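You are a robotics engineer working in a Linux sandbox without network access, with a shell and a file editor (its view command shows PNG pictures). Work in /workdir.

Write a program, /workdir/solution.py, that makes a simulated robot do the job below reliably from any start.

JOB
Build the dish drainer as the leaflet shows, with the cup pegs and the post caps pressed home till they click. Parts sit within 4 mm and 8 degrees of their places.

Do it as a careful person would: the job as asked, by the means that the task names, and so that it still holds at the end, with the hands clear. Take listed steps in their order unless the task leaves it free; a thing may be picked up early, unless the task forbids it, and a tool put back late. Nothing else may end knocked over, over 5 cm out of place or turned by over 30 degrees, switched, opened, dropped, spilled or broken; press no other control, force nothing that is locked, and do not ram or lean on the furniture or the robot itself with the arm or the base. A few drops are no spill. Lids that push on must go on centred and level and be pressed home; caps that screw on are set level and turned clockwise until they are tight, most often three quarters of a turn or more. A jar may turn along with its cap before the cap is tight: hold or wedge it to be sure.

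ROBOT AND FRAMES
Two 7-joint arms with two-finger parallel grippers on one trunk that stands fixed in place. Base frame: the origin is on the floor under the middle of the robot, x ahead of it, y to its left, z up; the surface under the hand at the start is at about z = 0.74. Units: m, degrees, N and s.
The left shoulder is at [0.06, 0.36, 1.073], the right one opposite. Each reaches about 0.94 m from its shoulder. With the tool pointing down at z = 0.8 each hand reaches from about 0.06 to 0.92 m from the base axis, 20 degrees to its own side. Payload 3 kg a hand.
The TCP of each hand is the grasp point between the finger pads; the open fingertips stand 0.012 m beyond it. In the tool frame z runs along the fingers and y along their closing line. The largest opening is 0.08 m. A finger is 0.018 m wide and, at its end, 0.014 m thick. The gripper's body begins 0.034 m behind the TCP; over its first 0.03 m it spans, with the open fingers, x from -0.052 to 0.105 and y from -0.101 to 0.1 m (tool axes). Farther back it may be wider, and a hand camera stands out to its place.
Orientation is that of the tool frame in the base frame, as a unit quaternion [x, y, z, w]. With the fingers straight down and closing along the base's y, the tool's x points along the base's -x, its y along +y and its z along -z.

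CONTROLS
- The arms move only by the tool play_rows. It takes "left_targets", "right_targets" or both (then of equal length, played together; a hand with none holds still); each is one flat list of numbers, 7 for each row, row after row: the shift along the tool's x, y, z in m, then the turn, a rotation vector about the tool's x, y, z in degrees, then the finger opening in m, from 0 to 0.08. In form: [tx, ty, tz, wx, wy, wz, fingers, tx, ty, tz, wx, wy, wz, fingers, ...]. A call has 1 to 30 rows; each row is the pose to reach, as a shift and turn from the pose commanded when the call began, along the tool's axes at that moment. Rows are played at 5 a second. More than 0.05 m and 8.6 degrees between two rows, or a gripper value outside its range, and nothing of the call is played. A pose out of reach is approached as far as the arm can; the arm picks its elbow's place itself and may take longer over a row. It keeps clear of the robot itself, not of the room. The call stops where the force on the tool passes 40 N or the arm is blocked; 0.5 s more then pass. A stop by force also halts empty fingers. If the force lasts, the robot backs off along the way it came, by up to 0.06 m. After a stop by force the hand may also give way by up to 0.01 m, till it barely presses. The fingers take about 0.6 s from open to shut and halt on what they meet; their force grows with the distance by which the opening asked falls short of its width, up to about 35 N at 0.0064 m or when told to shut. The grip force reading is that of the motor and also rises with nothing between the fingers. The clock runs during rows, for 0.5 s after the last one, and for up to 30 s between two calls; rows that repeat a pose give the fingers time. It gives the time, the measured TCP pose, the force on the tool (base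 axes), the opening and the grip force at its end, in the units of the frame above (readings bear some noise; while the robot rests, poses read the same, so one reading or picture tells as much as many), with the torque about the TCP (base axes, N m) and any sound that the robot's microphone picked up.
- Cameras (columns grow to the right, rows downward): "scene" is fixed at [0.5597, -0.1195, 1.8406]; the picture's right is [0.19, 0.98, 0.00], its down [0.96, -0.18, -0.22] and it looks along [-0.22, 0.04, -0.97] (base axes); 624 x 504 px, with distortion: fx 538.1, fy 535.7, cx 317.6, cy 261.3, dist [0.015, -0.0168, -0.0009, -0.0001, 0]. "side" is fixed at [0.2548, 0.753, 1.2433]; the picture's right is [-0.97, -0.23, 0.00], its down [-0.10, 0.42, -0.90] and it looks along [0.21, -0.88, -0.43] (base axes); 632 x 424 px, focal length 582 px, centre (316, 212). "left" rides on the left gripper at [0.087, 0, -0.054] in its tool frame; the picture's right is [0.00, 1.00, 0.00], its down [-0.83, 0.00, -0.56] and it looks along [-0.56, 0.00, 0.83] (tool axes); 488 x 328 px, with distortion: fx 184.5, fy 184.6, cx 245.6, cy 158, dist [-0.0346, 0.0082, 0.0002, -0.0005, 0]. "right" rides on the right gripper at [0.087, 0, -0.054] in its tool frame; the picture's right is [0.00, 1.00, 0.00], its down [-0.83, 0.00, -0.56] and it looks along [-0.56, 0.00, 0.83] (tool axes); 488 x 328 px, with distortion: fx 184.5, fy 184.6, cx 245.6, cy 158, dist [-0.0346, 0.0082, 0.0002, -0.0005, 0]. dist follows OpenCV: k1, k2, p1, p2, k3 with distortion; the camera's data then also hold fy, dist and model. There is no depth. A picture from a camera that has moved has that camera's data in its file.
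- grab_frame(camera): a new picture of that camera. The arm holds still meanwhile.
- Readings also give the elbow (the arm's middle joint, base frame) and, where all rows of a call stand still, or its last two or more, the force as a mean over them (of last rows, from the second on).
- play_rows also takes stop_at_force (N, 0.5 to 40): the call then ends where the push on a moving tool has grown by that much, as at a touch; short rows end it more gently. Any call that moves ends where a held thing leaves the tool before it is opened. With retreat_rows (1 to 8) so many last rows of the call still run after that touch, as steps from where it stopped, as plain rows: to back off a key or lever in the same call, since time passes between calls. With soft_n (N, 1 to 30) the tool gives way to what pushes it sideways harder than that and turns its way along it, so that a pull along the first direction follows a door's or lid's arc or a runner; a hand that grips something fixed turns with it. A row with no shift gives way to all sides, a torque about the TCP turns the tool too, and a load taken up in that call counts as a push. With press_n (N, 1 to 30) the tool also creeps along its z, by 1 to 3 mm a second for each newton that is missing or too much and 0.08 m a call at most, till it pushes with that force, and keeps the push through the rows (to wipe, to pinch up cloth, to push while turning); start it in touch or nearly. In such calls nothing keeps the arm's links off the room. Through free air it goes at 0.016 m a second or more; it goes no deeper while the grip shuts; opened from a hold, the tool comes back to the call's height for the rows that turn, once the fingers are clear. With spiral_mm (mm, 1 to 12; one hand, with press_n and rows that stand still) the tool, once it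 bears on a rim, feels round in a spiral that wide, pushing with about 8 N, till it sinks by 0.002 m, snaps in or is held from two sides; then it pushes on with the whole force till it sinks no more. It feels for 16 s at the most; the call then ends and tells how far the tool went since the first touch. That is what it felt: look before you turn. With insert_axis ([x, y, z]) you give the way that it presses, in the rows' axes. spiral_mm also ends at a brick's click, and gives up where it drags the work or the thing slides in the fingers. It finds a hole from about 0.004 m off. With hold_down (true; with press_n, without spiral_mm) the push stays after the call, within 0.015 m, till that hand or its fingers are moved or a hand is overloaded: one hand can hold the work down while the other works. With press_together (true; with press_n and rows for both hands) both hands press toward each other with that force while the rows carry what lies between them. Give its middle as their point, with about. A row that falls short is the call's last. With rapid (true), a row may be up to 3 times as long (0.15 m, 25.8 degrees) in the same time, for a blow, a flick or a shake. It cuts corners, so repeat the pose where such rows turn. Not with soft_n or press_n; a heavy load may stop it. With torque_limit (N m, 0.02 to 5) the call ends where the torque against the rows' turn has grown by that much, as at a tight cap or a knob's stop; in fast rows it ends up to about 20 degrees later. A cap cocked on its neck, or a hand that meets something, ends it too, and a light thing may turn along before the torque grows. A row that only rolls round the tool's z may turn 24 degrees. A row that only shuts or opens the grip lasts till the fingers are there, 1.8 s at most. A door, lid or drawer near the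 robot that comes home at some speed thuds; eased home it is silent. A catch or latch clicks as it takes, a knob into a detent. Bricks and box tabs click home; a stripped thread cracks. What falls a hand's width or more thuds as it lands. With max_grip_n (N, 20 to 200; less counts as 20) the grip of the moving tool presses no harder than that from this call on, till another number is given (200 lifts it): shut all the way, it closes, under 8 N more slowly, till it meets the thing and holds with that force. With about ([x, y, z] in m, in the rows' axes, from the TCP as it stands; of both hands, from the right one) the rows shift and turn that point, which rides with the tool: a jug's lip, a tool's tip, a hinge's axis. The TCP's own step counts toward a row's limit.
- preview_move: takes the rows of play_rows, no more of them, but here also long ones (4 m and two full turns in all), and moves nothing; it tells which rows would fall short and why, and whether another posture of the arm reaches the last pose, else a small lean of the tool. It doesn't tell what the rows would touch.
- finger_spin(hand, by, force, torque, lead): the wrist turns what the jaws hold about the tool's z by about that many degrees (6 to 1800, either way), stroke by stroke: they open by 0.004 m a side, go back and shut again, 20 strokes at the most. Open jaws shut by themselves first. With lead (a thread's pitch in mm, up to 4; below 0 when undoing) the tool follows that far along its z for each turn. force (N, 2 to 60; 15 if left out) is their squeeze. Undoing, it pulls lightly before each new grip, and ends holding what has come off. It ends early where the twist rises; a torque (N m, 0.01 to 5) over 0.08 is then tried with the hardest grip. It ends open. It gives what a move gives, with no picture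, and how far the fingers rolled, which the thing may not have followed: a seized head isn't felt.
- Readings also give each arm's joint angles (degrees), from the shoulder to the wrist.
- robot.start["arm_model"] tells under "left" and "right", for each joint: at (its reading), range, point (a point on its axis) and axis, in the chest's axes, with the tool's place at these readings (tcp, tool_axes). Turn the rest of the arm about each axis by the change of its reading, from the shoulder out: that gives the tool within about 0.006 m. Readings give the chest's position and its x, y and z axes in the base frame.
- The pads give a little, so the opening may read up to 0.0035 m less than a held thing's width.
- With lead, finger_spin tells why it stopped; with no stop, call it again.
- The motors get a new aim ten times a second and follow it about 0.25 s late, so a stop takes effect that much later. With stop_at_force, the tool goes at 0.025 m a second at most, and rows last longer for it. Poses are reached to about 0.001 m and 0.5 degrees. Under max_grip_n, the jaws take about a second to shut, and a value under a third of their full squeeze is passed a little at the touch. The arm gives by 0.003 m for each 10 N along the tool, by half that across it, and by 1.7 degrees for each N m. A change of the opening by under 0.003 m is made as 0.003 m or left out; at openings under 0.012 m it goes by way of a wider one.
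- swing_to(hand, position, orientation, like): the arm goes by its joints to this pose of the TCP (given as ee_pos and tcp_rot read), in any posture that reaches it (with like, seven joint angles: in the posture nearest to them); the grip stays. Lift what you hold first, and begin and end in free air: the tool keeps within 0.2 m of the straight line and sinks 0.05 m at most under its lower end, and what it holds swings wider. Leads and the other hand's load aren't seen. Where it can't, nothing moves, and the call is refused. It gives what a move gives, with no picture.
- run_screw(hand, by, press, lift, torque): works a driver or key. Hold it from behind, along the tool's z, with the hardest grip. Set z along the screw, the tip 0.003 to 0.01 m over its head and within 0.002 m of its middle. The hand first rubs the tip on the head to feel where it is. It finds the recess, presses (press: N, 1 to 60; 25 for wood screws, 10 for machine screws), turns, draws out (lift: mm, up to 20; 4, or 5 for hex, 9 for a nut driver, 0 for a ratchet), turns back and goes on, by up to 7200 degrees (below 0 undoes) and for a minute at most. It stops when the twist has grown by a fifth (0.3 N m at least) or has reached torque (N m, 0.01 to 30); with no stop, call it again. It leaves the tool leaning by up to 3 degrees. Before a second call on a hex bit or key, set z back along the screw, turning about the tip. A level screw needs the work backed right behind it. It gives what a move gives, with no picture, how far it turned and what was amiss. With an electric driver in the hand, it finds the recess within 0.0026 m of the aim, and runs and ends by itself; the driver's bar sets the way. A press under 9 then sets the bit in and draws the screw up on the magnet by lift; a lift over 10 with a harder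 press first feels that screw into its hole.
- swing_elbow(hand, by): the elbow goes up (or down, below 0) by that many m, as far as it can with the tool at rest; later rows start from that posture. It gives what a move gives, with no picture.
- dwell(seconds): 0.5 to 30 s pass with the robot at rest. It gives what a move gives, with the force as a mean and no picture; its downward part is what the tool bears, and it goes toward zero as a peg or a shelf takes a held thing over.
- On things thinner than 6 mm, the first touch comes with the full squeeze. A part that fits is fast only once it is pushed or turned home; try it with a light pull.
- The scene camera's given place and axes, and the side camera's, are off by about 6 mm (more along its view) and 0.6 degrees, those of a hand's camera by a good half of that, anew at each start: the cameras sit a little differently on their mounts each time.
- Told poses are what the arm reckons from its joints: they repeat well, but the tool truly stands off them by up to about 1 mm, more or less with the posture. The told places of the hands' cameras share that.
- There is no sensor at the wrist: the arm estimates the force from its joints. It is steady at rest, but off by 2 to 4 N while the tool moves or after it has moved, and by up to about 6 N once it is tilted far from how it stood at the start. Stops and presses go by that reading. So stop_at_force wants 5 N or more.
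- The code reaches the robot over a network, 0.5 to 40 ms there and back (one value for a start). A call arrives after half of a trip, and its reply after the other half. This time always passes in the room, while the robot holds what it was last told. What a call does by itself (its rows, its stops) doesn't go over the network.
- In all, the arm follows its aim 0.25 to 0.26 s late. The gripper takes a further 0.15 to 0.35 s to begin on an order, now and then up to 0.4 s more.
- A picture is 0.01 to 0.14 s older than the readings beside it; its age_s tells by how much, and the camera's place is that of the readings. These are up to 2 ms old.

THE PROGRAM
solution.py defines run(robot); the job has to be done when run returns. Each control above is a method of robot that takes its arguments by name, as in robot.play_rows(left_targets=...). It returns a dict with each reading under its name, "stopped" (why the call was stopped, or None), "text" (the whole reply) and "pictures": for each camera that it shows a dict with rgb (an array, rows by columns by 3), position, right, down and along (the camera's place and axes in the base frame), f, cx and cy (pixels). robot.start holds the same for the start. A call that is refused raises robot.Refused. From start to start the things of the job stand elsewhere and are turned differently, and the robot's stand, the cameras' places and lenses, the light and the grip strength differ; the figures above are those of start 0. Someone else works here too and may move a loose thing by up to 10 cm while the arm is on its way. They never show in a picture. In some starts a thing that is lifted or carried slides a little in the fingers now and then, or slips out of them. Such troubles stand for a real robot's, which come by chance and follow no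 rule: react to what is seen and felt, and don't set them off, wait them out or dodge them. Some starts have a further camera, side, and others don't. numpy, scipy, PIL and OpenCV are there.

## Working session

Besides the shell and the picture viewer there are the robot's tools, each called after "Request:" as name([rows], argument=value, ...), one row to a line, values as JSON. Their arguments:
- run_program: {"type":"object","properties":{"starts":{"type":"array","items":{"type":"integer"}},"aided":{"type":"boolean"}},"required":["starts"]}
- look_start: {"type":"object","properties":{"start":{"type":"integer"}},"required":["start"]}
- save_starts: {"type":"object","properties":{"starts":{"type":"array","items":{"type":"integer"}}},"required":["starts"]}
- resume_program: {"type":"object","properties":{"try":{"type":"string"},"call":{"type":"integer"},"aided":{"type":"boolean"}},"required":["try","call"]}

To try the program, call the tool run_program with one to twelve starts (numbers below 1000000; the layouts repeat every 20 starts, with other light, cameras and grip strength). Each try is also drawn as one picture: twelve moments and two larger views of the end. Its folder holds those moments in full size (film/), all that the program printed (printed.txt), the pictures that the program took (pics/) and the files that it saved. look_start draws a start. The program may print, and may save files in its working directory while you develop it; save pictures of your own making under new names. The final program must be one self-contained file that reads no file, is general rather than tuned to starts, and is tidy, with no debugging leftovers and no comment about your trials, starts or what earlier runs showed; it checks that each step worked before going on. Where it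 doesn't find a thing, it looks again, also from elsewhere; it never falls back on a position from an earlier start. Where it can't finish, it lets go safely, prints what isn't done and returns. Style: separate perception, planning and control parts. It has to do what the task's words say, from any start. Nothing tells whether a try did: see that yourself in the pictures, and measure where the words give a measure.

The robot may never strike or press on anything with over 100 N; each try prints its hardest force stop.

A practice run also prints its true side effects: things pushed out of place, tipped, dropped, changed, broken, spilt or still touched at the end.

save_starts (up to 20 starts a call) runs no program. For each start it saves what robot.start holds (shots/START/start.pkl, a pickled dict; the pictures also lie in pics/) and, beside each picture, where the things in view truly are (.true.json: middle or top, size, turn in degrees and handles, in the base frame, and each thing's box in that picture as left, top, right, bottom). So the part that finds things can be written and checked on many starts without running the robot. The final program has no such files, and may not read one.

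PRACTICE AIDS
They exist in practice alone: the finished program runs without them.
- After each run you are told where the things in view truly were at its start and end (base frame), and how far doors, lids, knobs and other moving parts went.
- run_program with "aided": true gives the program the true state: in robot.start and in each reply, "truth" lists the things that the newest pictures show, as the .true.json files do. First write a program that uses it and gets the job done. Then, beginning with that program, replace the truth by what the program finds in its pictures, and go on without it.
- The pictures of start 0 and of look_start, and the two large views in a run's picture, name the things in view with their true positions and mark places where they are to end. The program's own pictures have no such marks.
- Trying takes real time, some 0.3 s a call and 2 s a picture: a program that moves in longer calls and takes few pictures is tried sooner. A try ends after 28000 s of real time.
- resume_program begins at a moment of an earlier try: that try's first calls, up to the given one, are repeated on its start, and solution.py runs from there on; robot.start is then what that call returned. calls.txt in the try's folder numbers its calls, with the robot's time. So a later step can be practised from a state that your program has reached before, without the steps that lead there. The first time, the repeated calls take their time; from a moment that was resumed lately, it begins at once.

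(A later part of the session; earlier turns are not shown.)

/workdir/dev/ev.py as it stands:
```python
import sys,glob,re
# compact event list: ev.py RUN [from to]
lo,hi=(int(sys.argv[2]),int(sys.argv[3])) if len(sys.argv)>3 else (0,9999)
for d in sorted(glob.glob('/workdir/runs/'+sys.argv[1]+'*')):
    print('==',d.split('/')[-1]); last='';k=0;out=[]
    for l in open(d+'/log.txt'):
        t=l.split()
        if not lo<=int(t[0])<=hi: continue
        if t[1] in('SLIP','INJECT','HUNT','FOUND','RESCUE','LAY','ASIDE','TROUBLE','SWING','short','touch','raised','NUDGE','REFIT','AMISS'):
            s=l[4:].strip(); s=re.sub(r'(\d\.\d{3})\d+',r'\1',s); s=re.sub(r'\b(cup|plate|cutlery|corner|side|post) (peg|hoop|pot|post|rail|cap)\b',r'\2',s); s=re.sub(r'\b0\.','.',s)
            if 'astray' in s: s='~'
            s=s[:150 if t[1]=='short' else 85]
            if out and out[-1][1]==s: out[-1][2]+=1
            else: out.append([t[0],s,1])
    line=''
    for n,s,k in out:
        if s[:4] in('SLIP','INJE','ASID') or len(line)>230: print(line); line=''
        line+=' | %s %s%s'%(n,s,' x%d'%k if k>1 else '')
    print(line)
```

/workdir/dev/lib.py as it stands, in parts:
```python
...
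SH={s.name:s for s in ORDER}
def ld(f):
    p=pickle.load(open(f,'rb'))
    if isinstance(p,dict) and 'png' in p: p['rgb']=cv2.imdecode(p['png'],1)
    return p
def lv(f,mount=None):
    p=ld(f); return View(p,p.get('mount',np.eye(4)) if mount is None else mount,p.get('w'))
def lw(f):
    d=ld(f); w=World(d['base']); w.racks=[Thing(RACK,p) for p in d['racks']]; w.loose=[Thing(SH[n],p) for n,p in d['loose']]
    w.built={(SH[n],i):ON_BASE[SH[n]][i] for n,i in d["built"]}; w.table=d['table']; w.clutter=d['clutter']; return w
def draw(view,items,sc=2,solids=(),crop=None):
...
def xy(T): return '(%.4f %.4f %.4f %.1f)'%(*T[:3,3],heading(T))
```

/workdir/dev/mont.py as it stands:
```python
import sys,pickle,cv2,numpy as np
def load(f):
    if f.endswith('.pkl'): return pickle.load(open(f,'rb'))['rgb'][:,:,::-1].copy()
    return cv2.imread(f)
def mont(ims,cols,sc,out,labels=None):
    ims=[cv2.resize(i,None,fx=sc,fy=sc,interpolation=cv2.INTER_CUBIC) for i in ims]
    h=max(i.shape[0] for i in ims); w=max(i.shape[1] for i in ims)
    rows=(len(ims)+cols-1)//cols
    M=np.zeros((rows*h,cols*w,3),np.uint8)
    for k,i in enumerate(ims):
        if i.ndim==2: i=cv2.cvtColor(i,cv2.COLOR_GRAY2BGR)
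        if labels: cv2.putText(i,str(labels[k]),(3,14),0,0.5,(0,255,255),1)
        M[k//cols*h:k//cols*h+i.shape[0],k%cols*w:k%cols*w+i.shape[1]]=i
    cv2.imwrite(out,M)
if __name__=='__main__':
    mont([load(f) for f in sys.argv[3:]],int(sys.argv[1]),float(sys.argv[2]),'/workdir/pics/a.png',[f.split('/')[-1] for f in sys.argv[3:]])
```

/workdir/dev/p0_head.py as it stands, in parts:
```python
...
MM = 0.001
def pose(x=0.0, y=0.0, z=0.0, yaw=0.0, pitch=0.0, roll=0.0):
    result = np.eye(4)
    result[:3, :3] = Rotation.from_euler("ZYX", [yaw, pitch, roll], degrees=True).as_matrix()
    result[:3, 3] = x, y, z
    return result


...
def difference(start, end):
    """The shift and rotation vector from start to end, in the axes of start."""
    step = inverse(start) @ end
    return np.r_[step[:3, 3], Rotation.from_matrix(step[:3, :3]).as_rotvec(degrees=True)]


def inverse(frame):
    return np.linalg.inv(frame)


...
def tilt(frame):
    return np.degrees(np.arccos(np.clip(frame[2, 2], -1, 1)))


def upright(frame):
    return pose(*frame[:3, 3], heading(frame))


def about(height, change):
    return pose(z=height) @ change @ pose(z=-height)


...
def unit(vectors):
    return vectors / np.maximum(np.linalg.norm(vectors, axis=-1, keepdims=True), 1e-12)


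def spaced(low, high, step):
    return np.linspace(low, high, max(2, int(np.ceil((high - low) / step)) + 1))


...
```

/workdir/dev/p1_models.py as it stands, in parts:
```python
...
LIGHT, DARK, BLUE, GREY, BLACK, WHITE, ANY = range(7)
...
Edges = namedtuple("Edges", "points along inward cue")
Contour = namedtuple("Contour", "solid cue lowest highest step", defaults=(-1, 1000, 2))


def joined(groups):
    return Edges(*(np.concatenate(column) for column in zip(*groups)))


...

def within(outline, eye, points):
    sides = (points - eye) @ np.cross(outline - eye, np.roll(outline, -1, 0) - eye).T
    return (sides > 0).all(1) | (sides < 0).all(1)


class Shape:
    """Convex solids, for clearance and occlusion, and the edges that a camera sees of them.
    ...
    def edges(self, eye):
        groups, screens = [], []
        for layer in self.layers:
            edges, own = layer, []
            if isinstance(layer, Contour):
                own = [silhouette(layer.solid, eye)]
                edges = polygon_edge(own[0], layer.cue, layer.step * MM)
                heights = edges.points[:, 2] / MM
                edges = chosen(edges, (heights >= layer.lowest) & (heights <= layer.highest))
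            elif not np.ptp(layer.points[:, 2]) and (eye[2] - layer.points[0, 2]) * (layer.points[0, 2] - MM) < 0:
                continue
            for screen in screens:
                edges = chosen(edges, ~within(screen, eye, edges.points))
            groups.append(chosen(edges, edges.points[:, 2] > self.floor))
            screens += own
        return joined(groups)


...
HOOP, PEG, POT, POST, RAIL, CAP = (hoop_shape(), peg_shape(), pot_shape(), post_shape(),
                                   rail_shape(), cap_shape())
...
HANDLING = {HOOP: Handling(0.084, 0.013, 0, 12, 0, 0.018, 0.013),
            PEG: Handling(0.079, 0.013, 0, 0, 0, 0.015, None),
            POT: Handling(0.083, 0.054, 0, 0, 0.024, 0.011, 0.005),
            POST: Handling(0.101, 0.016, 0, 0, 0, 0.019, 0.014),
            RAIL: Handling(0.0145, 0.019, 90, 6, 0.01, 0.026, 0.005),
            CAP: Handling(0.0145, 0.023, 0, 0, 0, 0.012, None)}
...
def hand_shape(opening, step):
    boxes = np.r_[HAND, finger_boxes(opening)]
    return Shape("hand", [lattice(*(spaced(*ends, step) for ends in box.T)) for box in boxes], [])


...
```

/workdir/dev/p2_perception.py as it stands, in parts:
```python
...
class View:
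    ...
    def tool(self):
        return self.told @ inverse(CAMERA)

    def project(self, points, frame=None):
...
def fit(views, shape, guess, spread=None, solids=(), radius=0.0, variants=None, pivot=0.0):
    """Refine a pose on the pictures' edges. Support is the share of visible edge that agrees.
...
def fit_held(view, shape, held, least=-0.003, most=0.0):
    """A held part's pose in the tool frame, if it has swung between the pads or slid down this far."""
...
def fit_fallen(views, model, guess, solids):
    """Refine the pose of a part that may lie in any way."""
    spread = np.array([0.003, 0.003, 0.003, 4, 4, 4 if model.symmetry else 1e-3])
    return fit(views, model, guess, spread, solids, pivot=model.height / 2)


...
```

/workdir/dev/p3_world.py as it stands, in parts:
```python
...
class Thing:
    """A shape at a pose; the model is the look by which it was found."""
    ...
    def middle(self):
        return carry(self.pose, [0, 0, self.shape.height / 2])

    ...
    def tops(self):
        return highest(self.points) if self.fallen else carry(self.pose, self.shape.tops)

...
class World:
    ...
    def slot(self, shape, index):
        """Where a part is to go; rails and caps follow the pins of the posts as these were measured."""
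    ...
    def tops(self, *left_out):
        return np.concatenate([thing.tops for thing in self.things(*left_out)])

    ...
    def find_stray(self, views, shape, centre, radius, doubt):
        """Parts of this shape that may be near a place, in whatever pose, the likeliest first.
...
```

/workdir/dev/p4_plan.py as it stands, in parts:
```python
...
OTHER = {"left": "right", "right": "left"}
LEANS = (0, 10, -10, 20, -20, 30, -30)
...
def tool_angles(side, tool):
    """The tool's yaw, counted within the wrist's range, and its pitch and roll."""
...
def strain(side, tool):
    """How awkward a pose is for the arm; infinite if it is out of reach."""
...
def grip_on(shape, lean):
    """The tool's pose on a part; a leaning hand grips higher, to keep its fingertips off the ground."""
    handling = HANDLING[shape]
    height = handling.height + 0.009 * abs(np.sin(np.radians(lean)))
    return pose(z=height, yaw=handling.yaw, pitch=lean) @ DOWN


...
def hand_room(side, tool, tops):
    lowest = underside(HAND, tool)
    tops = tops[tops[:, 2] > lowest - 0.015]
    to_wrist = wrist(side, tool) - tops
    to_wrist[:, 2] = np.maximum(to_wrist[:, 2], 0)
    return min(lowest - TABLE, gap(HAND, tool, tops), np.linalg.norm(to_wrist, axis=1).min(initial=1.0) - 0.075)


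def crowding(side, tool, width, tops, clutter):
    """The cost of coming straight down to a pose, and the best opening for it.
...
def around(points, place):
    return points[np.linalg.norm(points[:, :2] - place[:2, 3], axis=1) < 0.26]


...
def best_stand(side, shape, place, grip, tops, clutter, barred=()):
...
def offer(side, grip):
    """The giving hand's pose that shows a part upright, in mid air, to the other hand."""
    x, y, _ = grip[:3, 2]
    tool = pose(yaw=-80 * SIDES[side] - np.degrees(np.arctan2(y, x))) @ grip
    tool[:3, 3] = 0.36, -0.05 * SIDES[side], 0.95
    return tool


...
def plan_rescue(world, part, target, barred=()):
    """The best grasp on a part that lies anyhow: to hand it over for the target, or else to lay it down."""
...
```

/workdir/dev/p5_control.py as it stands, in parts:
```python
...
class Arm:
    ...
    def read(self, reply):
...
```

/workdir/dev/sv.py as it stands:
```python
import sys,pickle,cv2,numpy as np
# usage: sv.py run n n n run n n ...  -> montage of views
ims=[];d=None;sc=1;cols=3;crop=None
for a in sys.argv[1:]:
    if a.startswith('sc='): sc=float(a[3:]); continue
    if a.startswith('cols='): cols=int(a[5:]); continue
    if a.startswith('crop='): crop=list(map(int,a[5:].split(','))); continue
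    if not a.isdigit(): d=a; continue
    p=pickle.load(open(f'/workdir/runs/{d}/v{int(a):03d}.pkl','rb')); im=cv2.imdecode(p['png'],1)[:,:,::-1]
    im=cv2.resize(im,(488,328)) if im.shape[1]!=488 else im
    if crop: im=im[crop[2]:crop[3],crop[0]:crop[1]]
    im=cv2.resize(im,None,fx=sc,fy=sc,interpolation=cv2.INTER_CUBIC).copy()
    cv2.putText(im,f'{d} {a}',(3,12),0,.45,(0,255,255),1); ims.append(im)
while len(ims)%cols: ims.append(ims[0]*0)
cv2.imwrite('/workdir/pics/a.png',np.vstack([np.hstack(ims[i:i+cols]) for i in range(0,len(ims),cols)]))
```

```bash
cd /workdir; python3 dev/ev.py 022_start8 | grep -v "^$" | sed 's/| [0-9]* raised[^|]*//g' | head -24; python3 dev/ev.py 022_start15 | sed 's/| [0-9]* raised[^|]*//g' | head -14; python3 dev/sv.py sc=1 cols=3 022_start6 69 70 71 72 73 88
```

```text
== 022_start8
 | 090 TROUBLE a pot does not go home | 090 LAY pot (.397 .280 .822 -4.8) [175 -0 0] 0 | 091 short right (.380 -.680 1.080 180.0) [-2.63 -1.62 5.76 -.57 .11 -.34] [-34 -16 -11 135 -3 61 -43] [] | 091 HUNT pot [.4 .28 .79] | 101 FOUND pot [.39 .28 .79] 0 true [-.46 -.13 .63] 0
 | 116 TROUBLE a pot does not go home | 116 LAY pot (.397 .280 .823 -4.8) [175 -0 -0] 0
 | 116 SLIP pot (.432 -.256 .923 -87.0) | 116 ~ | 116 HUNT pot [.43 -.26 .92] | 126 HUNT pot [.42 -.22 .74] | 131 HUNT pot [.42 -.52 .74] | 141 FOUND pot [.56 -.55 .76] 90 true [.77 1.43 -4.04] 90
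 | 141 RESCUE pot 0 right 17.7 False [-8.86 2.37 87.5] [38.7 -14.9 15.2] .064 | 145 LAY pot (.416 -.280 .783 175.1) [-4.9 -10 0] 85
 | 145 SLIP pot (.426 -.267 1.107 -172.2) | 145 ~ | 145 HUNT pot [.43 -.27 1.11] | 155 FOUND pot [.38 -.43 .76] 89 true [.68 1.76 -2.13] 91 | 155 RESCUE pot 0 right 14.5 False [-6.72 -0 91.7] [162 44.3 0] .068
 | 155 short right (.312 -.451 .893 -17.7) [146 1.06 -127 -20.9 -5.99 23.6] [50 -99 -36 174 -77 104 -94] [9 (row 19: joint 2, 4 at its end (1 is at the shoul 
 | 155 short right (.312 -.451 .893 -17.7) [147 .47 -126 -20.6 -5.96 23.3] [50 -99 -36 174 -77 104 -95] [ 1 (row 1: joint 2, 4 at its end (1 is at the should | 155 TROUBLE the hand did not get to its place 
 | 155 RESCUE pot 0 right 17.5 False [-4.1 -1.1 89.2] [169 43.2 16.6] .068 | 155 short right (.317 -.444 .900 -3.3) [136 74.5 -117 -11.1 -10.3 14.9] [48 -99 -36 174 -78 105 -114] [1 (row 21: joint 2, 4 at its end (1 is at the shoul
 | 155 short right (.317 -.444 .900 -3.3) [137 72.9 -117 -10.8 -10.3 14.6] [49 -99 -36 174 -78 105 -115] [w 1 (row 1: joint 2, 4 at its end (1 is at the shou | 155 TROUBLE the hand did not get to its place
 | 156 ~ | 156 HUNT pot [.39 -.47 .79] | 161 HUNT pot [.42 -.52 .74] | 171 FOUND pot [.38 -.49 .79] 0 true [1.5 .95 -1.33] 0 | 171 RESCUE pot 0 left 15.7 False [-5.66 -0 75.7] [-198 44.3 0] .064
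 | 171 short left (.328 -.456 .967 -17.7) [70.5 -51.7 -91.5 6.13 -2.08 -6.66] [56 50 41 59 -74 78 -89] [rm can: row 26 (row 26: the arm would meet the other  | 171 short left (.328 -.456 .892 -17.7) [123 -51.9 -145 6.08 -1.95 -6.8] [56 50 41 59 -74 78 -89] [arm can: row 1 (row 1: the arm would meet the other arm;
 | 171 TROUBLE the hand did not get to its place | 171 RESCUE pot 0 left 16.9 False [-6.49 -1.74 76.7] [-191 43.2 16.6] .068 | 171 short left (.329 -.447 .947 -3.3) [70.5 27 -72.6 .27 -.16 .04] [50 54 45 64 -83 58 -80] [m can: row 28 (row 28: the arm would meet the other arm; shor
 | 175 LAY pot (.436 -.280 .779 -4.6) [-185 40 -0] 85 | 176 HUNT pot [.46 -.28 .77] | 186 FOUND pot [.47 -.29 .76] 90 true [.47 2.28 -2.23] 90 | 186 RESCUE pot 0 right 2.0 True [0 0 40] [174 -.18 -0] .068 | 220 TROUBLE a pot does not go home
 | 220 LAY pot (.436 -.260 .830 175.2) [-4.76 -20 0] 10 | 221 HUNT pot [.43 -.26 .79] | 231 FOUND pot [.42 -.26 .79] 0 true [1.09 .8 -.46] 0 | 246 TROUBLE a pot does not go home
 | 246 LAY pot (.416 -.241 .823 40.0) [-140 -0 -0] 0 | 247 HUNT pot [.42 -.24 .79] | 257 FOUND pot [.41 -.25 .79] 0 true [1.11 1.08 -.51] 0
== 022_start15

 | 018 SLIP hoop (.516 -.282 .969 -105.8) | 018 ~ | 018 HUNT hoop [.52 -.28 .97] | 028 FOUND hoop [.53 -.31 .77] 87 true [.01 .57 .08] 88 | 028 RESCUE hoop 0 right 5.2 True [-41.8 -8 28] [127 -3.33 0] .02 | 031 touch 2.6 | 031 TROUBLE the hand did not get to its place
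 | 031 RESCUE hoop 0 right 5.7 True [-41.5 -9.17 30.5] [127 13.6 0] .02 | 035 TROUBLE a hoop could not be handed over | 035 LAY hoop (.416 .280 .755 -93.0) [87 10 0] 85 
 | 036 HUNT hoop [.46 .29 .75] | 046 FOUND hoop [.46 .28 .74] 85 true [1.12 .18 -.91] 88 | 046 RESCUE hoop 0 left 6.9 False [-0 -5.98 88] [-7.68 .06 0] .027 | 049 touch 9.1 | 049 TROUBLE the hand did not get to its place | 049 RESCUE hoop 0 right 2.4 True [-42 -8 42] [81.9 -1.96 0] .02
 | 053 TROUBLE a hoop could not be handed over | 053 LAY hoop (.397 .280 .755 -92.9) [87.1 -0 0] 90 | 054 HUNT hoop [.44 .28 .75] | 064 FOUND hoop [.44 .28 .75] 88 true [1.65 .14 .76] 88
 | 064 RESCUE hoop 0 right 2.2 True [-42.5 -5.98 42] [87.8 -2.49 0] .02 | 068 TROUBLE a hoop could not be handed over | 068 LAY hoop (.397 .280 .758 -92.9) [87.1 -0 0] 90 
 | 069 HUNT hoop [.44 .28 .75] | 079 FOUND hoop [.44 .28 .74] 86 true [.14 .9 -.31] 88 | 079 RESCUE hoop 0 right 2.7 True [-42 -9.5 42] [87.8 -3.71 0] .02 | 083 TROUBLE a hoop could not be handed over | 083 LAY hoop (.397 .280 .755 -93.0) [87 -0 -0] 90
 | 084 HUNT hoop [.44 .28 .75] | 094 FOUND hoop [.44 .28 .74] 86 true [.56 .39 -.68] 88 | 094 RESCUE hoop 0 left 7.2 False [0 -7.98 88] [-2.82 -.75 0] .027
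 | 097 touch 2.9 | 097 TROUBLE the hand did not get to its place | 097 RESCUE hoop 0 right 2.4 True [-42 -8 42] [86.8 -1.74 0] .02 | 101 TROUBLE a hoop could not be handed over | 101 LAY hoop (.397 .280 .754 -92.9) [87.1 -0 0] 90 
 | 102 HUNT hoop [.44 .28 .75] | 112 FOUND hoop [.44 .28 .74] 86 true [.24 -.08 -.24] 88 | 112 RESCUE hoop 0 left 6.9 False [0 -5.98 87.9] [-2.64 -.93 -0] .027 | 115 touch 4.6 | 115 TROUBLE the hand did not get to its place | 115 RESCUE hoop 0 right 2.4 True [-42 -8 42] [86.7 -2.02 0] .02
 | 119 TROUBLE a hoop could not be handed over | 119 LAY hoop (.397 .280 .754 -93.1) [86.9 -0 -0] 90 | 120 HUNT hoop [.44 .28 .75] | 130 FOUND hoop [.44 .28 .75] 88 true [1.4 .76 .8] 88
 | 130 RESCUE hoop 0 right 2.1 True [-42.5 -5.98 42] [87.7 -1.7 -0] .02 | 133 touch 2.2 | 134 TROUBLE a hoop could not be handed over | 134 LAY hoop (.397 .280 .760 -93.0) [87 -0 0] 90 
 | 135 HUNT hoop [.44 .28 .75] | 145 FOUND hoop [.44 .28 .74] 86 true [.15 .22 -.89] 88
```

View /workdir/pics/a.png

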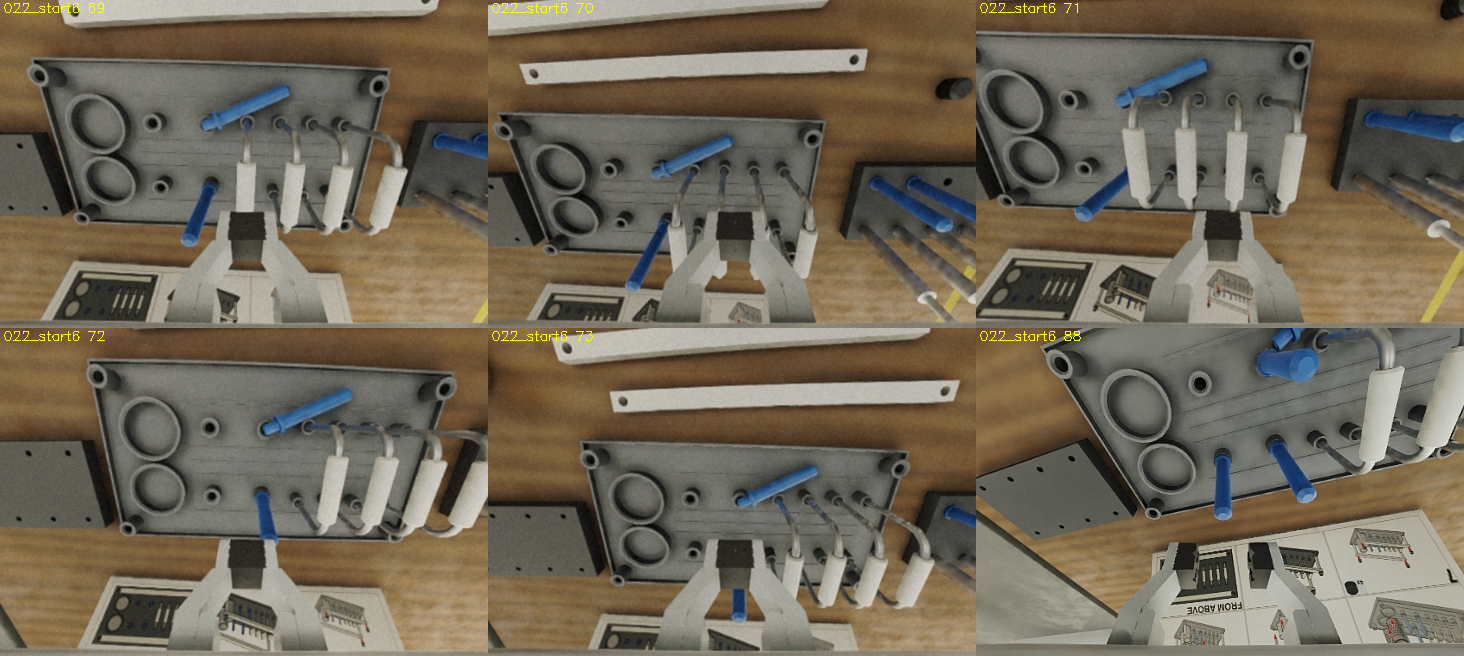

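```bash
cd /workdir; grep -n -A22 "INSTALL plate hoop 3" runs/022_start8/log.txt | grep -v elbow | cut -c1-170; python3 dev/sv.py sc=1 cols=3 022_start8 42 43 44 45 46 47
```

```text
69:039 INSTALL plate hoop 3 right 11.4 (0.6170 -0.4382 0.7440 -179.9) lean 20 [6.8 t180 o27] [2.6 t0 o20]
71-040  high (0.6181 -0.4391 0.7426 0.3)|0.98,126 [-0.71 -0.06]
72-041  low (0.6181 -0.4393 0.7426 0.0)|0.90,118 (0.6174 -0.4376 0.7434 -0.0)|0.92,244 [0.38 0.09]
73-041  grip 0.0118 [0.8 -0.8 0]
74-042   route [0.62 -0.44 0.6 -0.01] 1.049
75-043    hold 0.0118 [0.08 0.17 0.05 3.38 -0 0] 0.66
76-043  base (0.5989 -0.0516 0.7393 -4.8)|0.94,1158
77-044    hold 0.0118 [0.08 0.02 0.04 0.59 0 0] 0.57
78-044  base (0.5990 -0.0516 0.7393 -4.8)|0.91,2242
79-044    ! right [] stopped in row 18 (right hand): F (0.6017 -0.0137 0.8369 174.9) [-0.1 -0.6 0.9]
80-044    push 0.8242 (0.6017 -0.0137 0.8369 174.9) [-0.1 -0.6 0.9]
81-044  seated 0.8 0 [-0.23 -0.03]
82-045    hold 0.0118 [0.02 -0.01 0 -0.93 0 -0] 0.65
83-045  error [0.02 -2.46 0.63 -1.73 -0.16 -0]
84-045    ! right [heard: thud]  (0.6024 -0.0140 0.8867 174.9) [0 -0.8 -2.5]
85-047  base (0.5990 -0.0513 0.7393 -4.8)|0.91,2479
86-047  check (0.6016 -0.0102 0.7496 -5.7)|0.19,258 [-2.32 -1.75 -0.02 6.06 -1.79 -0.77]
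87-047 INSTALL cup peg 0 left 1.4 (0.5655 0.3199 0.7440 -0.0) lean 0 [1.3 t0 o23] [0.1 t345 o27]
90-048  high (0.5656 0.3191 0.7441 -0.0)|0.95,96 [-0.16 0.02]
91-049  low (0.5660 0.3190 0.7441 -0.0)|0.97,99 (0.5649 0.3191 0.7457 -0.0)|0.95,195 [-0.17 0.01]
```

View /workdir/pics/a.png

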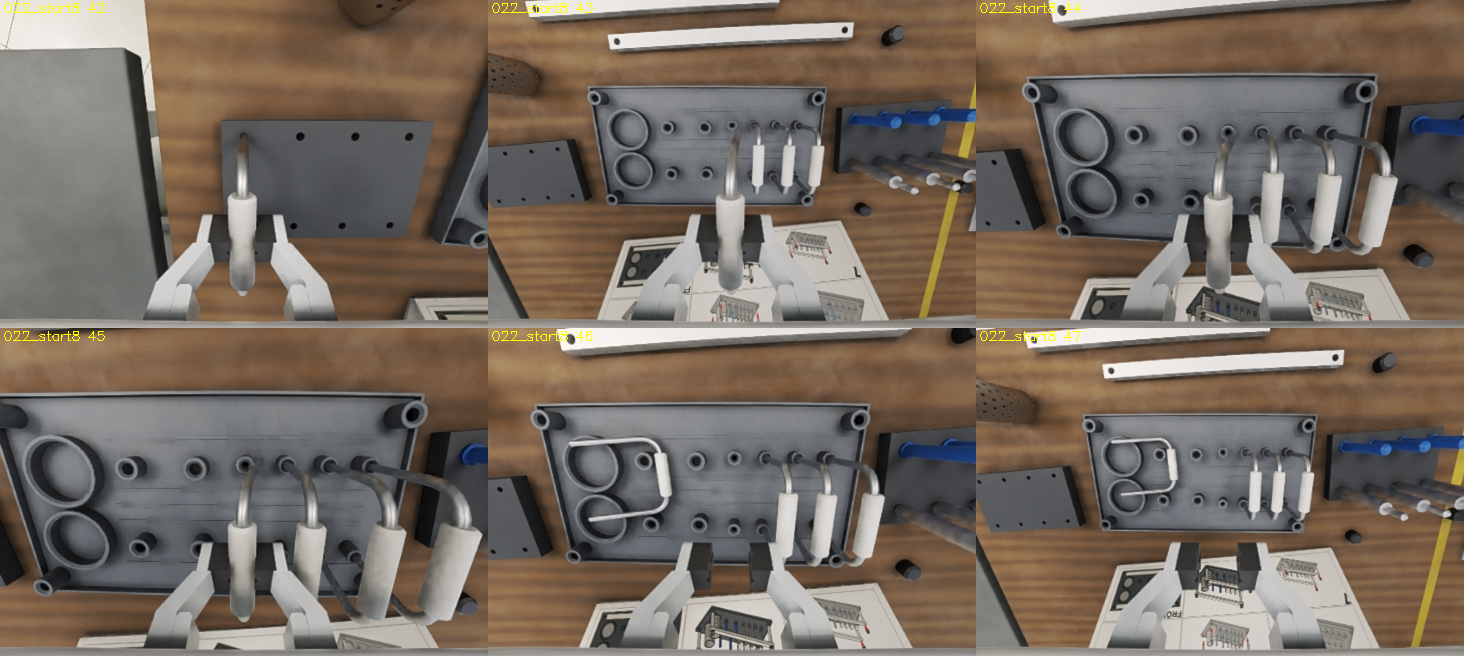

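```bash
cd /workdir/dev; cat > t20.py <<'E'
from lib import *
d=sys.argv[1]; ims=[]
for n in map(int,sys.argv[2:]):
    v=lv(f'/workdir/runs/{d}/v{n:03d}.pkl'); name,held,tag=ld(f'/workdir/runs/{d}/h{n:03d}.pkl'); sh=SH[name]
    if not ims: held0=held
    f=fit_held(v,sh,held0,-0.003,HANDLING[sh].slide)
    h=HANDLING[sh].height
    print(n,tag,np.round(difference(held0@pose(z=h),f.pose@pose(z=h))*[1e3,1e3,1e3,1,1,1],1),round(f.support,2),f.count)
    sc=[]
    for s in range(-16,17,2):
        g=fit([v],sh,v.tool@held0@about(h,pose(roll=s)),np.array([1e-4,3e-4,1e-4,.3,.01,.01]),pivot=h); sc.append('%d:%.2f'%(s,g.support))
    print('  ',' '.join(sc))
    ims.append(draw(v,[(sh,v.tool@f.pose)],4,crop=(195,295,100,310)))
cv2.imwrite('/workdir/pics/a.png',np.hstack(ims))
E
python3 t20.py 022_start8 42 43 44 45
```

```text
42 grip [ 0.1  0.   0.1  0.2 -0.  -0. ] 0.76 75
   -16:0.52 -14:0.49 -12:0.49 -10:0.44 -8:0.42 -6:0.50 -4:0.49 -2:0.62 0:0.75 2:0.79 4:0.53 6:0.51 8:0.47 10:0.45 12:0.44 14:0.44 16:0.45
43 hold [ 0.1  0.2  0.   3.4 -0.   0. ] 0.66 73
   -16:0.44 -14:0.32 -12:0.34 -10:0.30 -8:0.36 -6:0.28 -4:0.30 -2:0.37 0:0.44 2:0.64 4:0.64 6:0.35 8:0.25 10:0.29 12:0.30 14:0.31 16:0.37
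44 hold [0.1 0.  0.  0.6 0.  0. ] 0.57 75
   -16:0.41 -14:0.42 -12:0.42 -10:0.40 -8:0.36 -6:0.51 -4:0.48 -2:0.43 0:0.55 2:0.54 4:0.55 6:0.49 8:0.70 10:0.63 12:0.38 14:0.32 16:0.35
45 hold [ 0.  -0.   0.  -0.9  0.  -0. ] 0.65 75
   -16:0.47 -14:0.47 -12:0.45 -10:0.55 -8:0.59 -6:0.66 -4:0.66 -2:0.60 0:0.62 2:0.65 4:0.67 6:0.57 8:0.74 10:0.75 12:0.38 14:0.46 16:0.52
```

View /workdir/pics/a.png

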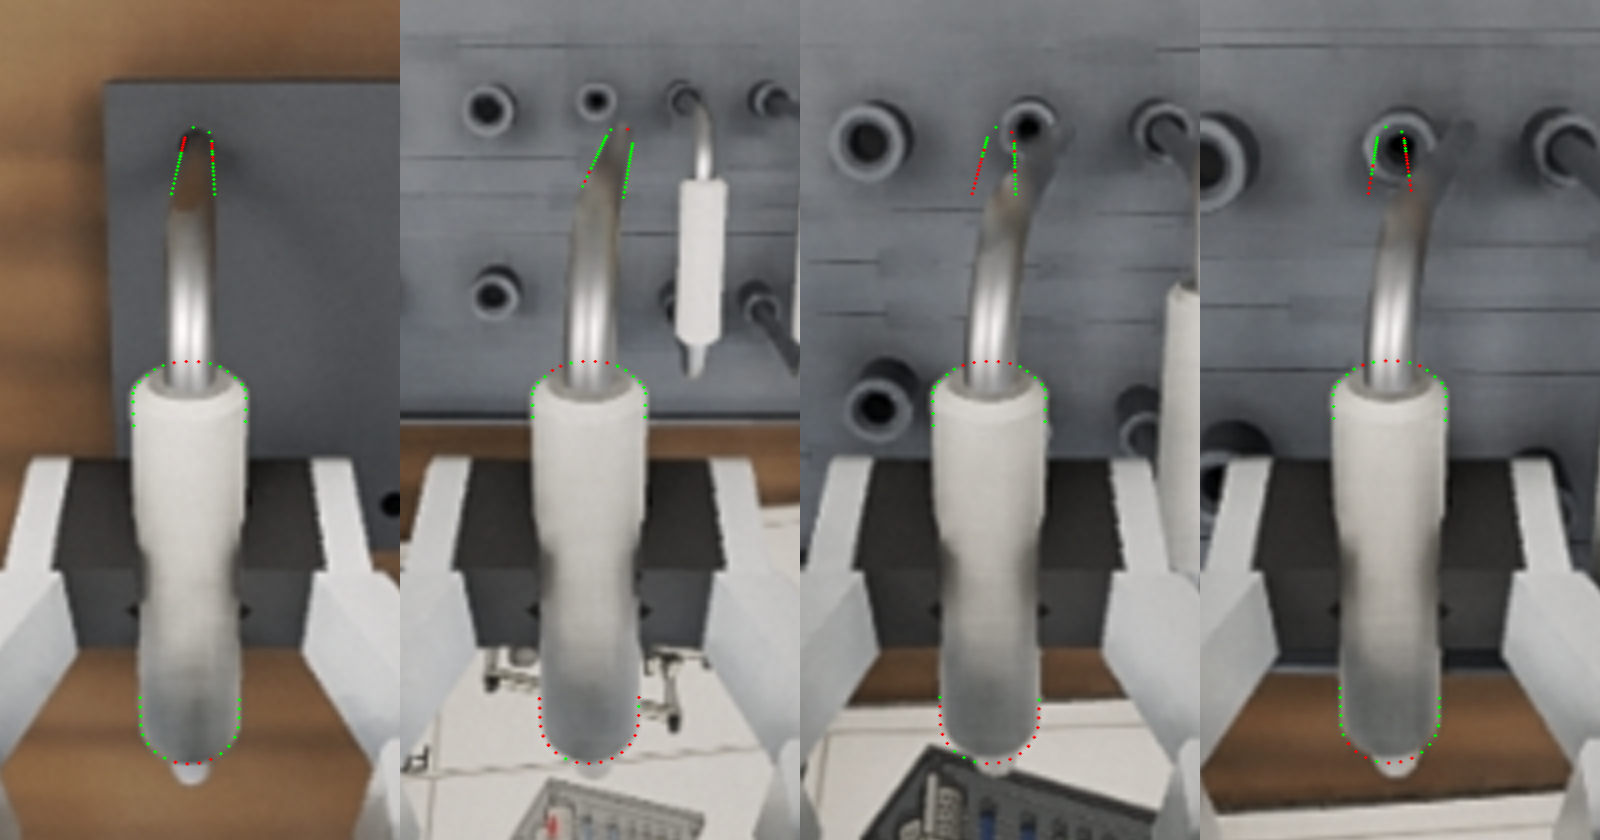

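```bash
cd /workdir/dev; python3 - <<'E'
import glob,re,collections,numpy as np
S=collections.defaultdict(list)
for f in sorted(glob.glob('/workdir/runs/01[1-9]*/log.txt')+glob.glob('/workdir/runs/02*/log.txt')):
    k=None
    for l in open(f):
        t=l.split()
        if t[1]=='INSTALL': k=t[3]
        if t[1]=='check':
            s=float(l.split('|')[1].split(',')[0]); v=[float(x) for x in l.split('[')[-1].strip(']\n').split()]
            S[k].append([s,int(l.split('|')[1].split(',')[1].split()[0])]+v)
for k,a in S.items():
    a=np.array(a); print(k,len(a),'sup',np.sort(a[:,0])[:8],'cnt',a[:,1].min(),'max err',np.abs(a[a[:,0]>.4,2:]).max(0))
E
cat > t21.py <<'E'
from lib import *
d='022_start15'
w=lw(f'/workdir/runs/{d}/d054.pkl'); views=[lv(f'/workdir/runs/{d}/v{i:03d}.pkl') for i in range(60,65)]
part=w.find_stray(views,HOOP,np.array([.44,.28,.75]),.05,.006)[0]; w.loose.append(part)
g=plan_rescue(w,part,w.slot(HOOP,0)); print(g.side,g.cost,g.handed,g.grip)
w.loose.remove(part)
tool=offer(g.side,g.grip); w.hands=[Thing(hand_shape(.006,.008),tool)]; p=Thing(HOOP,tool@inverse(g.grip)); print(xy(p.pose),tilt(p.pose))
side=OTHER[g.side]
for lean in LEANS:
  for turn in (0,180):
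    t=upright(p.pose)@pose(yaw=turn)@grip_on(HOOP,lean)
    print(lean,turn,strain(side,t),tool_angles(side,t),hand_room(side,t,around(w.tops(),t)),crowding(side,t,.013,around(w.tops(),t),w.clutter), best_stand(side,HOOP,w.slot(HOOP,0),grip_on(HOOP,lean),w.tops(),w.clutter[:0]))
E
python3 t21.py | grep -v stray
```

```text
hoop 92 sup [0.19 0.75 0.82 0.83 0.83 0.84 0.84 0.84] cnt 210.0 max err [1.13 3.44 0.83 4.21 1.07 0.47]
peg 81 sup [0.6  0.62 0.62 0.63 0.63 0.63 0.65 0.65] cnt 154.0 max err [1.95 1.57 1.34 1.49 2.32 0.57]
pot 33 sup [0.85 0.89 0.89 0.89 0.9  0.9  0.9  0.9 ] cnt 294.0 max err [0.68 0.58 0.86 0.21 0.4  0.68]
post 56 sup [0.77 0.77 0.78 0.8  0.8  0.81 0.82 0.83] cnt 244.0 max err [0.81 0.62 1.01 0.83 0.8  0.36]
rail 23 sup [0.98 0.98 0.99 0.99 0.99 0.99 1.   1.  ] cnt 233.0 max err [0.56 1.18 0.58 0.3  0.92 0.35]
cap 43 sup [0.65 0.67 0.67 0.68 0.69 0.69 0.7  0.7 ] cnt 138.0 max err [0.8  1.29 0.86 1.84 1.89 0.29]
left 6.874089026516475 False [[-1.     -0.      0.     -0.    ]
 [ 0.      0.0748  0.9972 -0.006 ]
 [-0.      0.9972 -0.0748  0.0879]
 [ 0.      0.      0.      1.    ]]
(0.3610 -0.0559 0.8621 -170.0) 0.0
0 0 1.9433683318488473 [190.  -0.  -0.] -0.030222222222222248 (inf, 0) Stand(cost=inf, turn=0, opening=0)
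0 180 0.05663166815115262 [10. -0. -0.] -0.030222222222222248 (inf, 0) Stand(cost=inf, turn=0, opening=0)
10 0 1.9433683318488473 [190.  10.   0.] -0.03891275889507278 (inf, 0) Stand(cost=inf, turn=0, opening=0)
10 180 0.05663166815115262 [10. 10.  0.] -0.03891275889507277 (inf, 0) Stand(cost=inf, turn=0, opening=0)
-10 0 1.9433683318488473 [190. -10.  -0.] -0.038912758895072855 (inf, 0) Stand(cost=inf, turn=0, opening=0)
-10 180 0.05663166815115262 [ 10. -10.   0.] -0.03891275889507271 (inf, 0) Stand(cost=inf, turn=0, opening=0)
20 0 1.9433683318488473 [190.  20.   0.] -0.046062272930849385 (inf, 0) Stand(cost=inf, turn=0, opening=0)
20 180 0.05663166815115262 [10. 20.  0.] -0.04606227293084941 (inf, 0) Stand(cost=inf, turn=0, opening=0)
-20 0 1.9433683318488473 [190. -20.  -0.] -0.04606227293084944 (inf, 0) Stand(cost=inf, turn=0, opening=0)
-20 180 0.05663166815115262 [ 10. -20.   0.] -0.046062272930849385 (inf, 0) Stand(cost=inf, turn=0, opening=0)
30 0 1.9433683318488473 [190.  30.   0.] -0.04644486372867094 (inf, 0) Stand(cost=inf, turn=0, opening=0)
30 180 0.05663166815115262 [10. 30.  0.] -0.04644486372867094 (inf, 0) Stand(cost=inf, turn=0, opening=0)
-30 0 1.9433683318488473 [190. -30.  -0.] -0.04644486372867086 (inf, 0) Stand(cost=inf, turn=0, opening=0)
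-30 180 0.05663166815115262 [ 10. -30.  -0.] -0.04644486372867094 (inf, 0) Stand(cost=inf, turn=0, opening=0)
```

```bash
cd /workdir/dev; cat > sub.py <<'E'
def sub(f,a,b,n=1):
    f='/workdir/dev/'+f
    s=open(f).read(); assert s.count(a)>=1,(f,a); assert n==0 or s.count(a)==n,(f,a,s.count(a)); open(f,'w').write(s.replace(a,b))
E
python3 - <<'E'
from sub import sub
sub('p1_models.py','''Contour = namedtuple("Contour", "solid cue lowest highest step", defaults=(-1, 1000, 2))
''','''Contour = namedtuple("Contour", "solid cue lowest highest step", defaults=(-1, 1000, 2))
Wire = namedtuple("Wire", "line radius")
''')
sub('p1_models.py','''def within(outline''','''def wire_edges(wire, eye):
    """The two flanks of a bent wire, as seen from the eye."""
    along = unit(np.gradient(wire.line, axis=0))
    across = unit(np.cross(along, wire.line - eye))
    return joined([Edges(wire.line + side * wire.radius, along, -side, np.full(len(along), ANY))
                   for side in (across, -across)])


def within(outline''')
sub('p1_models.py','''            elif not np.ptp(layer.points''','''            elif isinstance(layer, Wire):
                edges = wire_edges(layer, eye)
            elif not np.ptp(layer.points''')
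E
cat > t22.py <<'E'
from lib import *
def hoop(R,zt=87.5,r=3):
    a=np.radians(spaced(0,90,11.25))
    line=np.r_[[[42,0,z] for z in spaced(2,zt-R-3,4)],np.c_[42-R+R*np.cos(a),0*a,zt-R+R*np.sin(a)],[[x,0,zt] for x in np.arange(42-R-2,26,-2)] or np.zeros((0,3))]
    return Shape(HOOP.name,HOOP.solids,[HOOP.layers[0]]+[Wire(line*(s,1,1)*MM,r*MM) for s in (1,-1)],symmetry=180)
d='022_start15'
w=lw(f'/workdir/runs/{d}/d054.pkl'); views=[lv(f'/workdir/runs/{d}/v{i:03d}.pkl') for i in range(60,68)]
part=w.find_stray(views[:5],HOOP,np.array([.44,.28,.75]),.05,.006)[0]
for R in (8,10,12,14,15):
  for r in (2.75,3,3.25):
    f=fit_fallen(views,hoop(R,r=r),part.pose,[]); print(R,r,round(f.support,3),f.count)
m=hoop(12); f=fit_fallen(views,m,part.pose,[]); ims=[]
for v in views[-3:]:
    px=v.project(part.middle[None])[0].astype(int); x0,y0=np.clip(px-(90,80),0,(308,168))
    ims.append(draw(v,[(m,f.pose)],3,crop=(x0,x0+180,y0,y0+160)))
cv2.imwrite('/workdir/pics/a.png',np.hstack(ims))
E
python3 t22.py | grep -v stray | paste - - -
```

```text
8 2.75 0.686 1695	8 3 0.646 1694	8 3.25 0.618 1695
10 2.75 0.686 1664	10 3 0.649 1663	10 3.25 0.624 1663
12 2.75 0.681 1600	12 3 0.64 1599	12 3.25 0.621 1598
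14 2.75 0.724 1569	14 3 0.682 1567	14 3.25 0.639 1566
15 2.75 0.738 1531	15 3 0.693 1530	15 3.25 0.662 1531
```

View /workdir/pics/a.png

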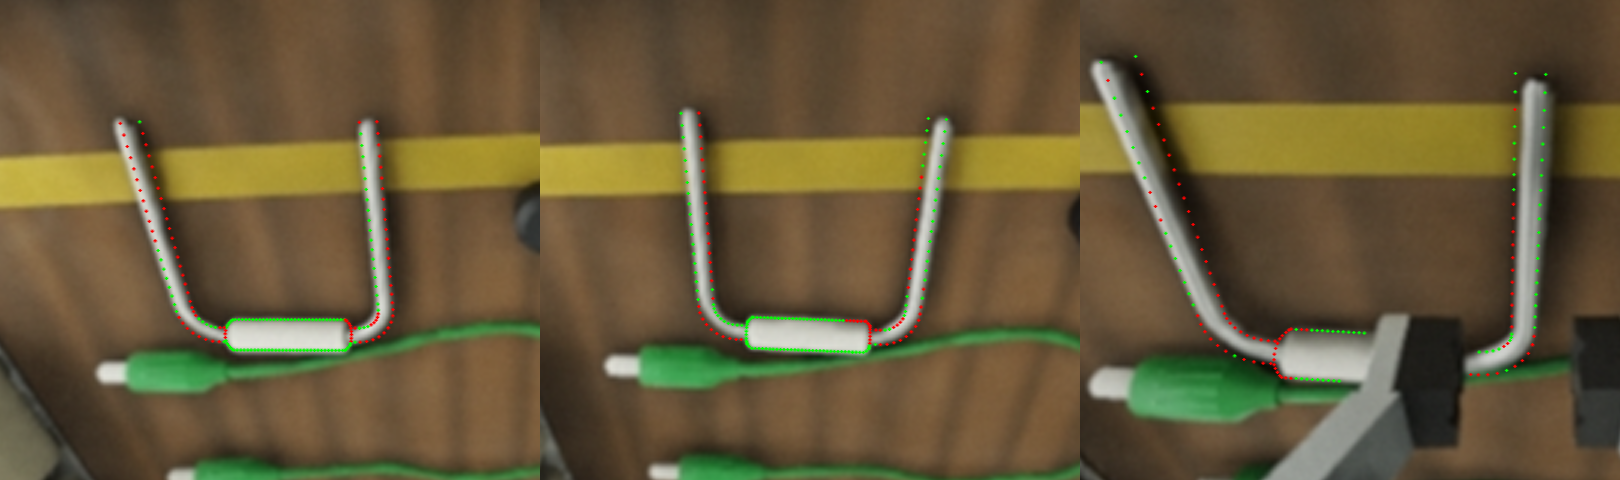

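```bash
cd /workdir/dev; python3 - <<'E'
from sub import sub
sub('p1_models.py','''    """The two flanks of a bent wire, as seen from the eye."""
    along = unit(np.gradient(wire.line, axis=0))
    across = unit(np.cross(along, wire.line - eye))
    return joined([Edges(wire.line + side * wire.radius, along, -side, np.full(len(along), ANY))
                   for side in (across, -across)])
''','''    """The two flanks of a bent steel wire, which shines where it runs across the line of sight."""
    along = unit(np.gradient(wire.line, axis=0))
    across = np.cross(along, unit(wire.line - eye))
    cue = np.where(np.linalg.norm(across, axis=1) > 0.8, WHITE, ANY)
    return joined([Edges(wire.line + side * wire.radius, along, -side, cue) for side in (unit(across), -unit(across))])
''')
E
sed -i 's/for R in (8,10,12,14,15):/for R in (14,15,16,17,18,20):/; s/m=hoop(12)/m=hoop(16)/; s/for r in (2.75,3,3.25)/for r in (2.5,2.75,3)/' t22.py; sed -i 's/    return Shape(HOOP.name/    line=line[line[:,0]>26]\n    return Shape(HOOP.name/' t22.py;  python3 t22.py | grep -v stray | paste - - -
```

```text
14 2.5 0.741 1567	14 2.75 0.718 1569	14 3 0.673 1568
15 2.5 0.767 1527	15 2.75 0.729 1531	15 3 0.684 1530
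16 2.5 0.795 1504	16 2.75 0.745 1506	16 3 0.694 1505
17 2.5 0.816 1502	17 2.75 0.754 1503	17 3 0.693 1504
18 2.5 0.828 1498	18 2.75 0.767 1499	18 3 0.692 1500
20 2.5 0.814 1438	20 2.75 0.761 1440	20 3 0.711 1440
```

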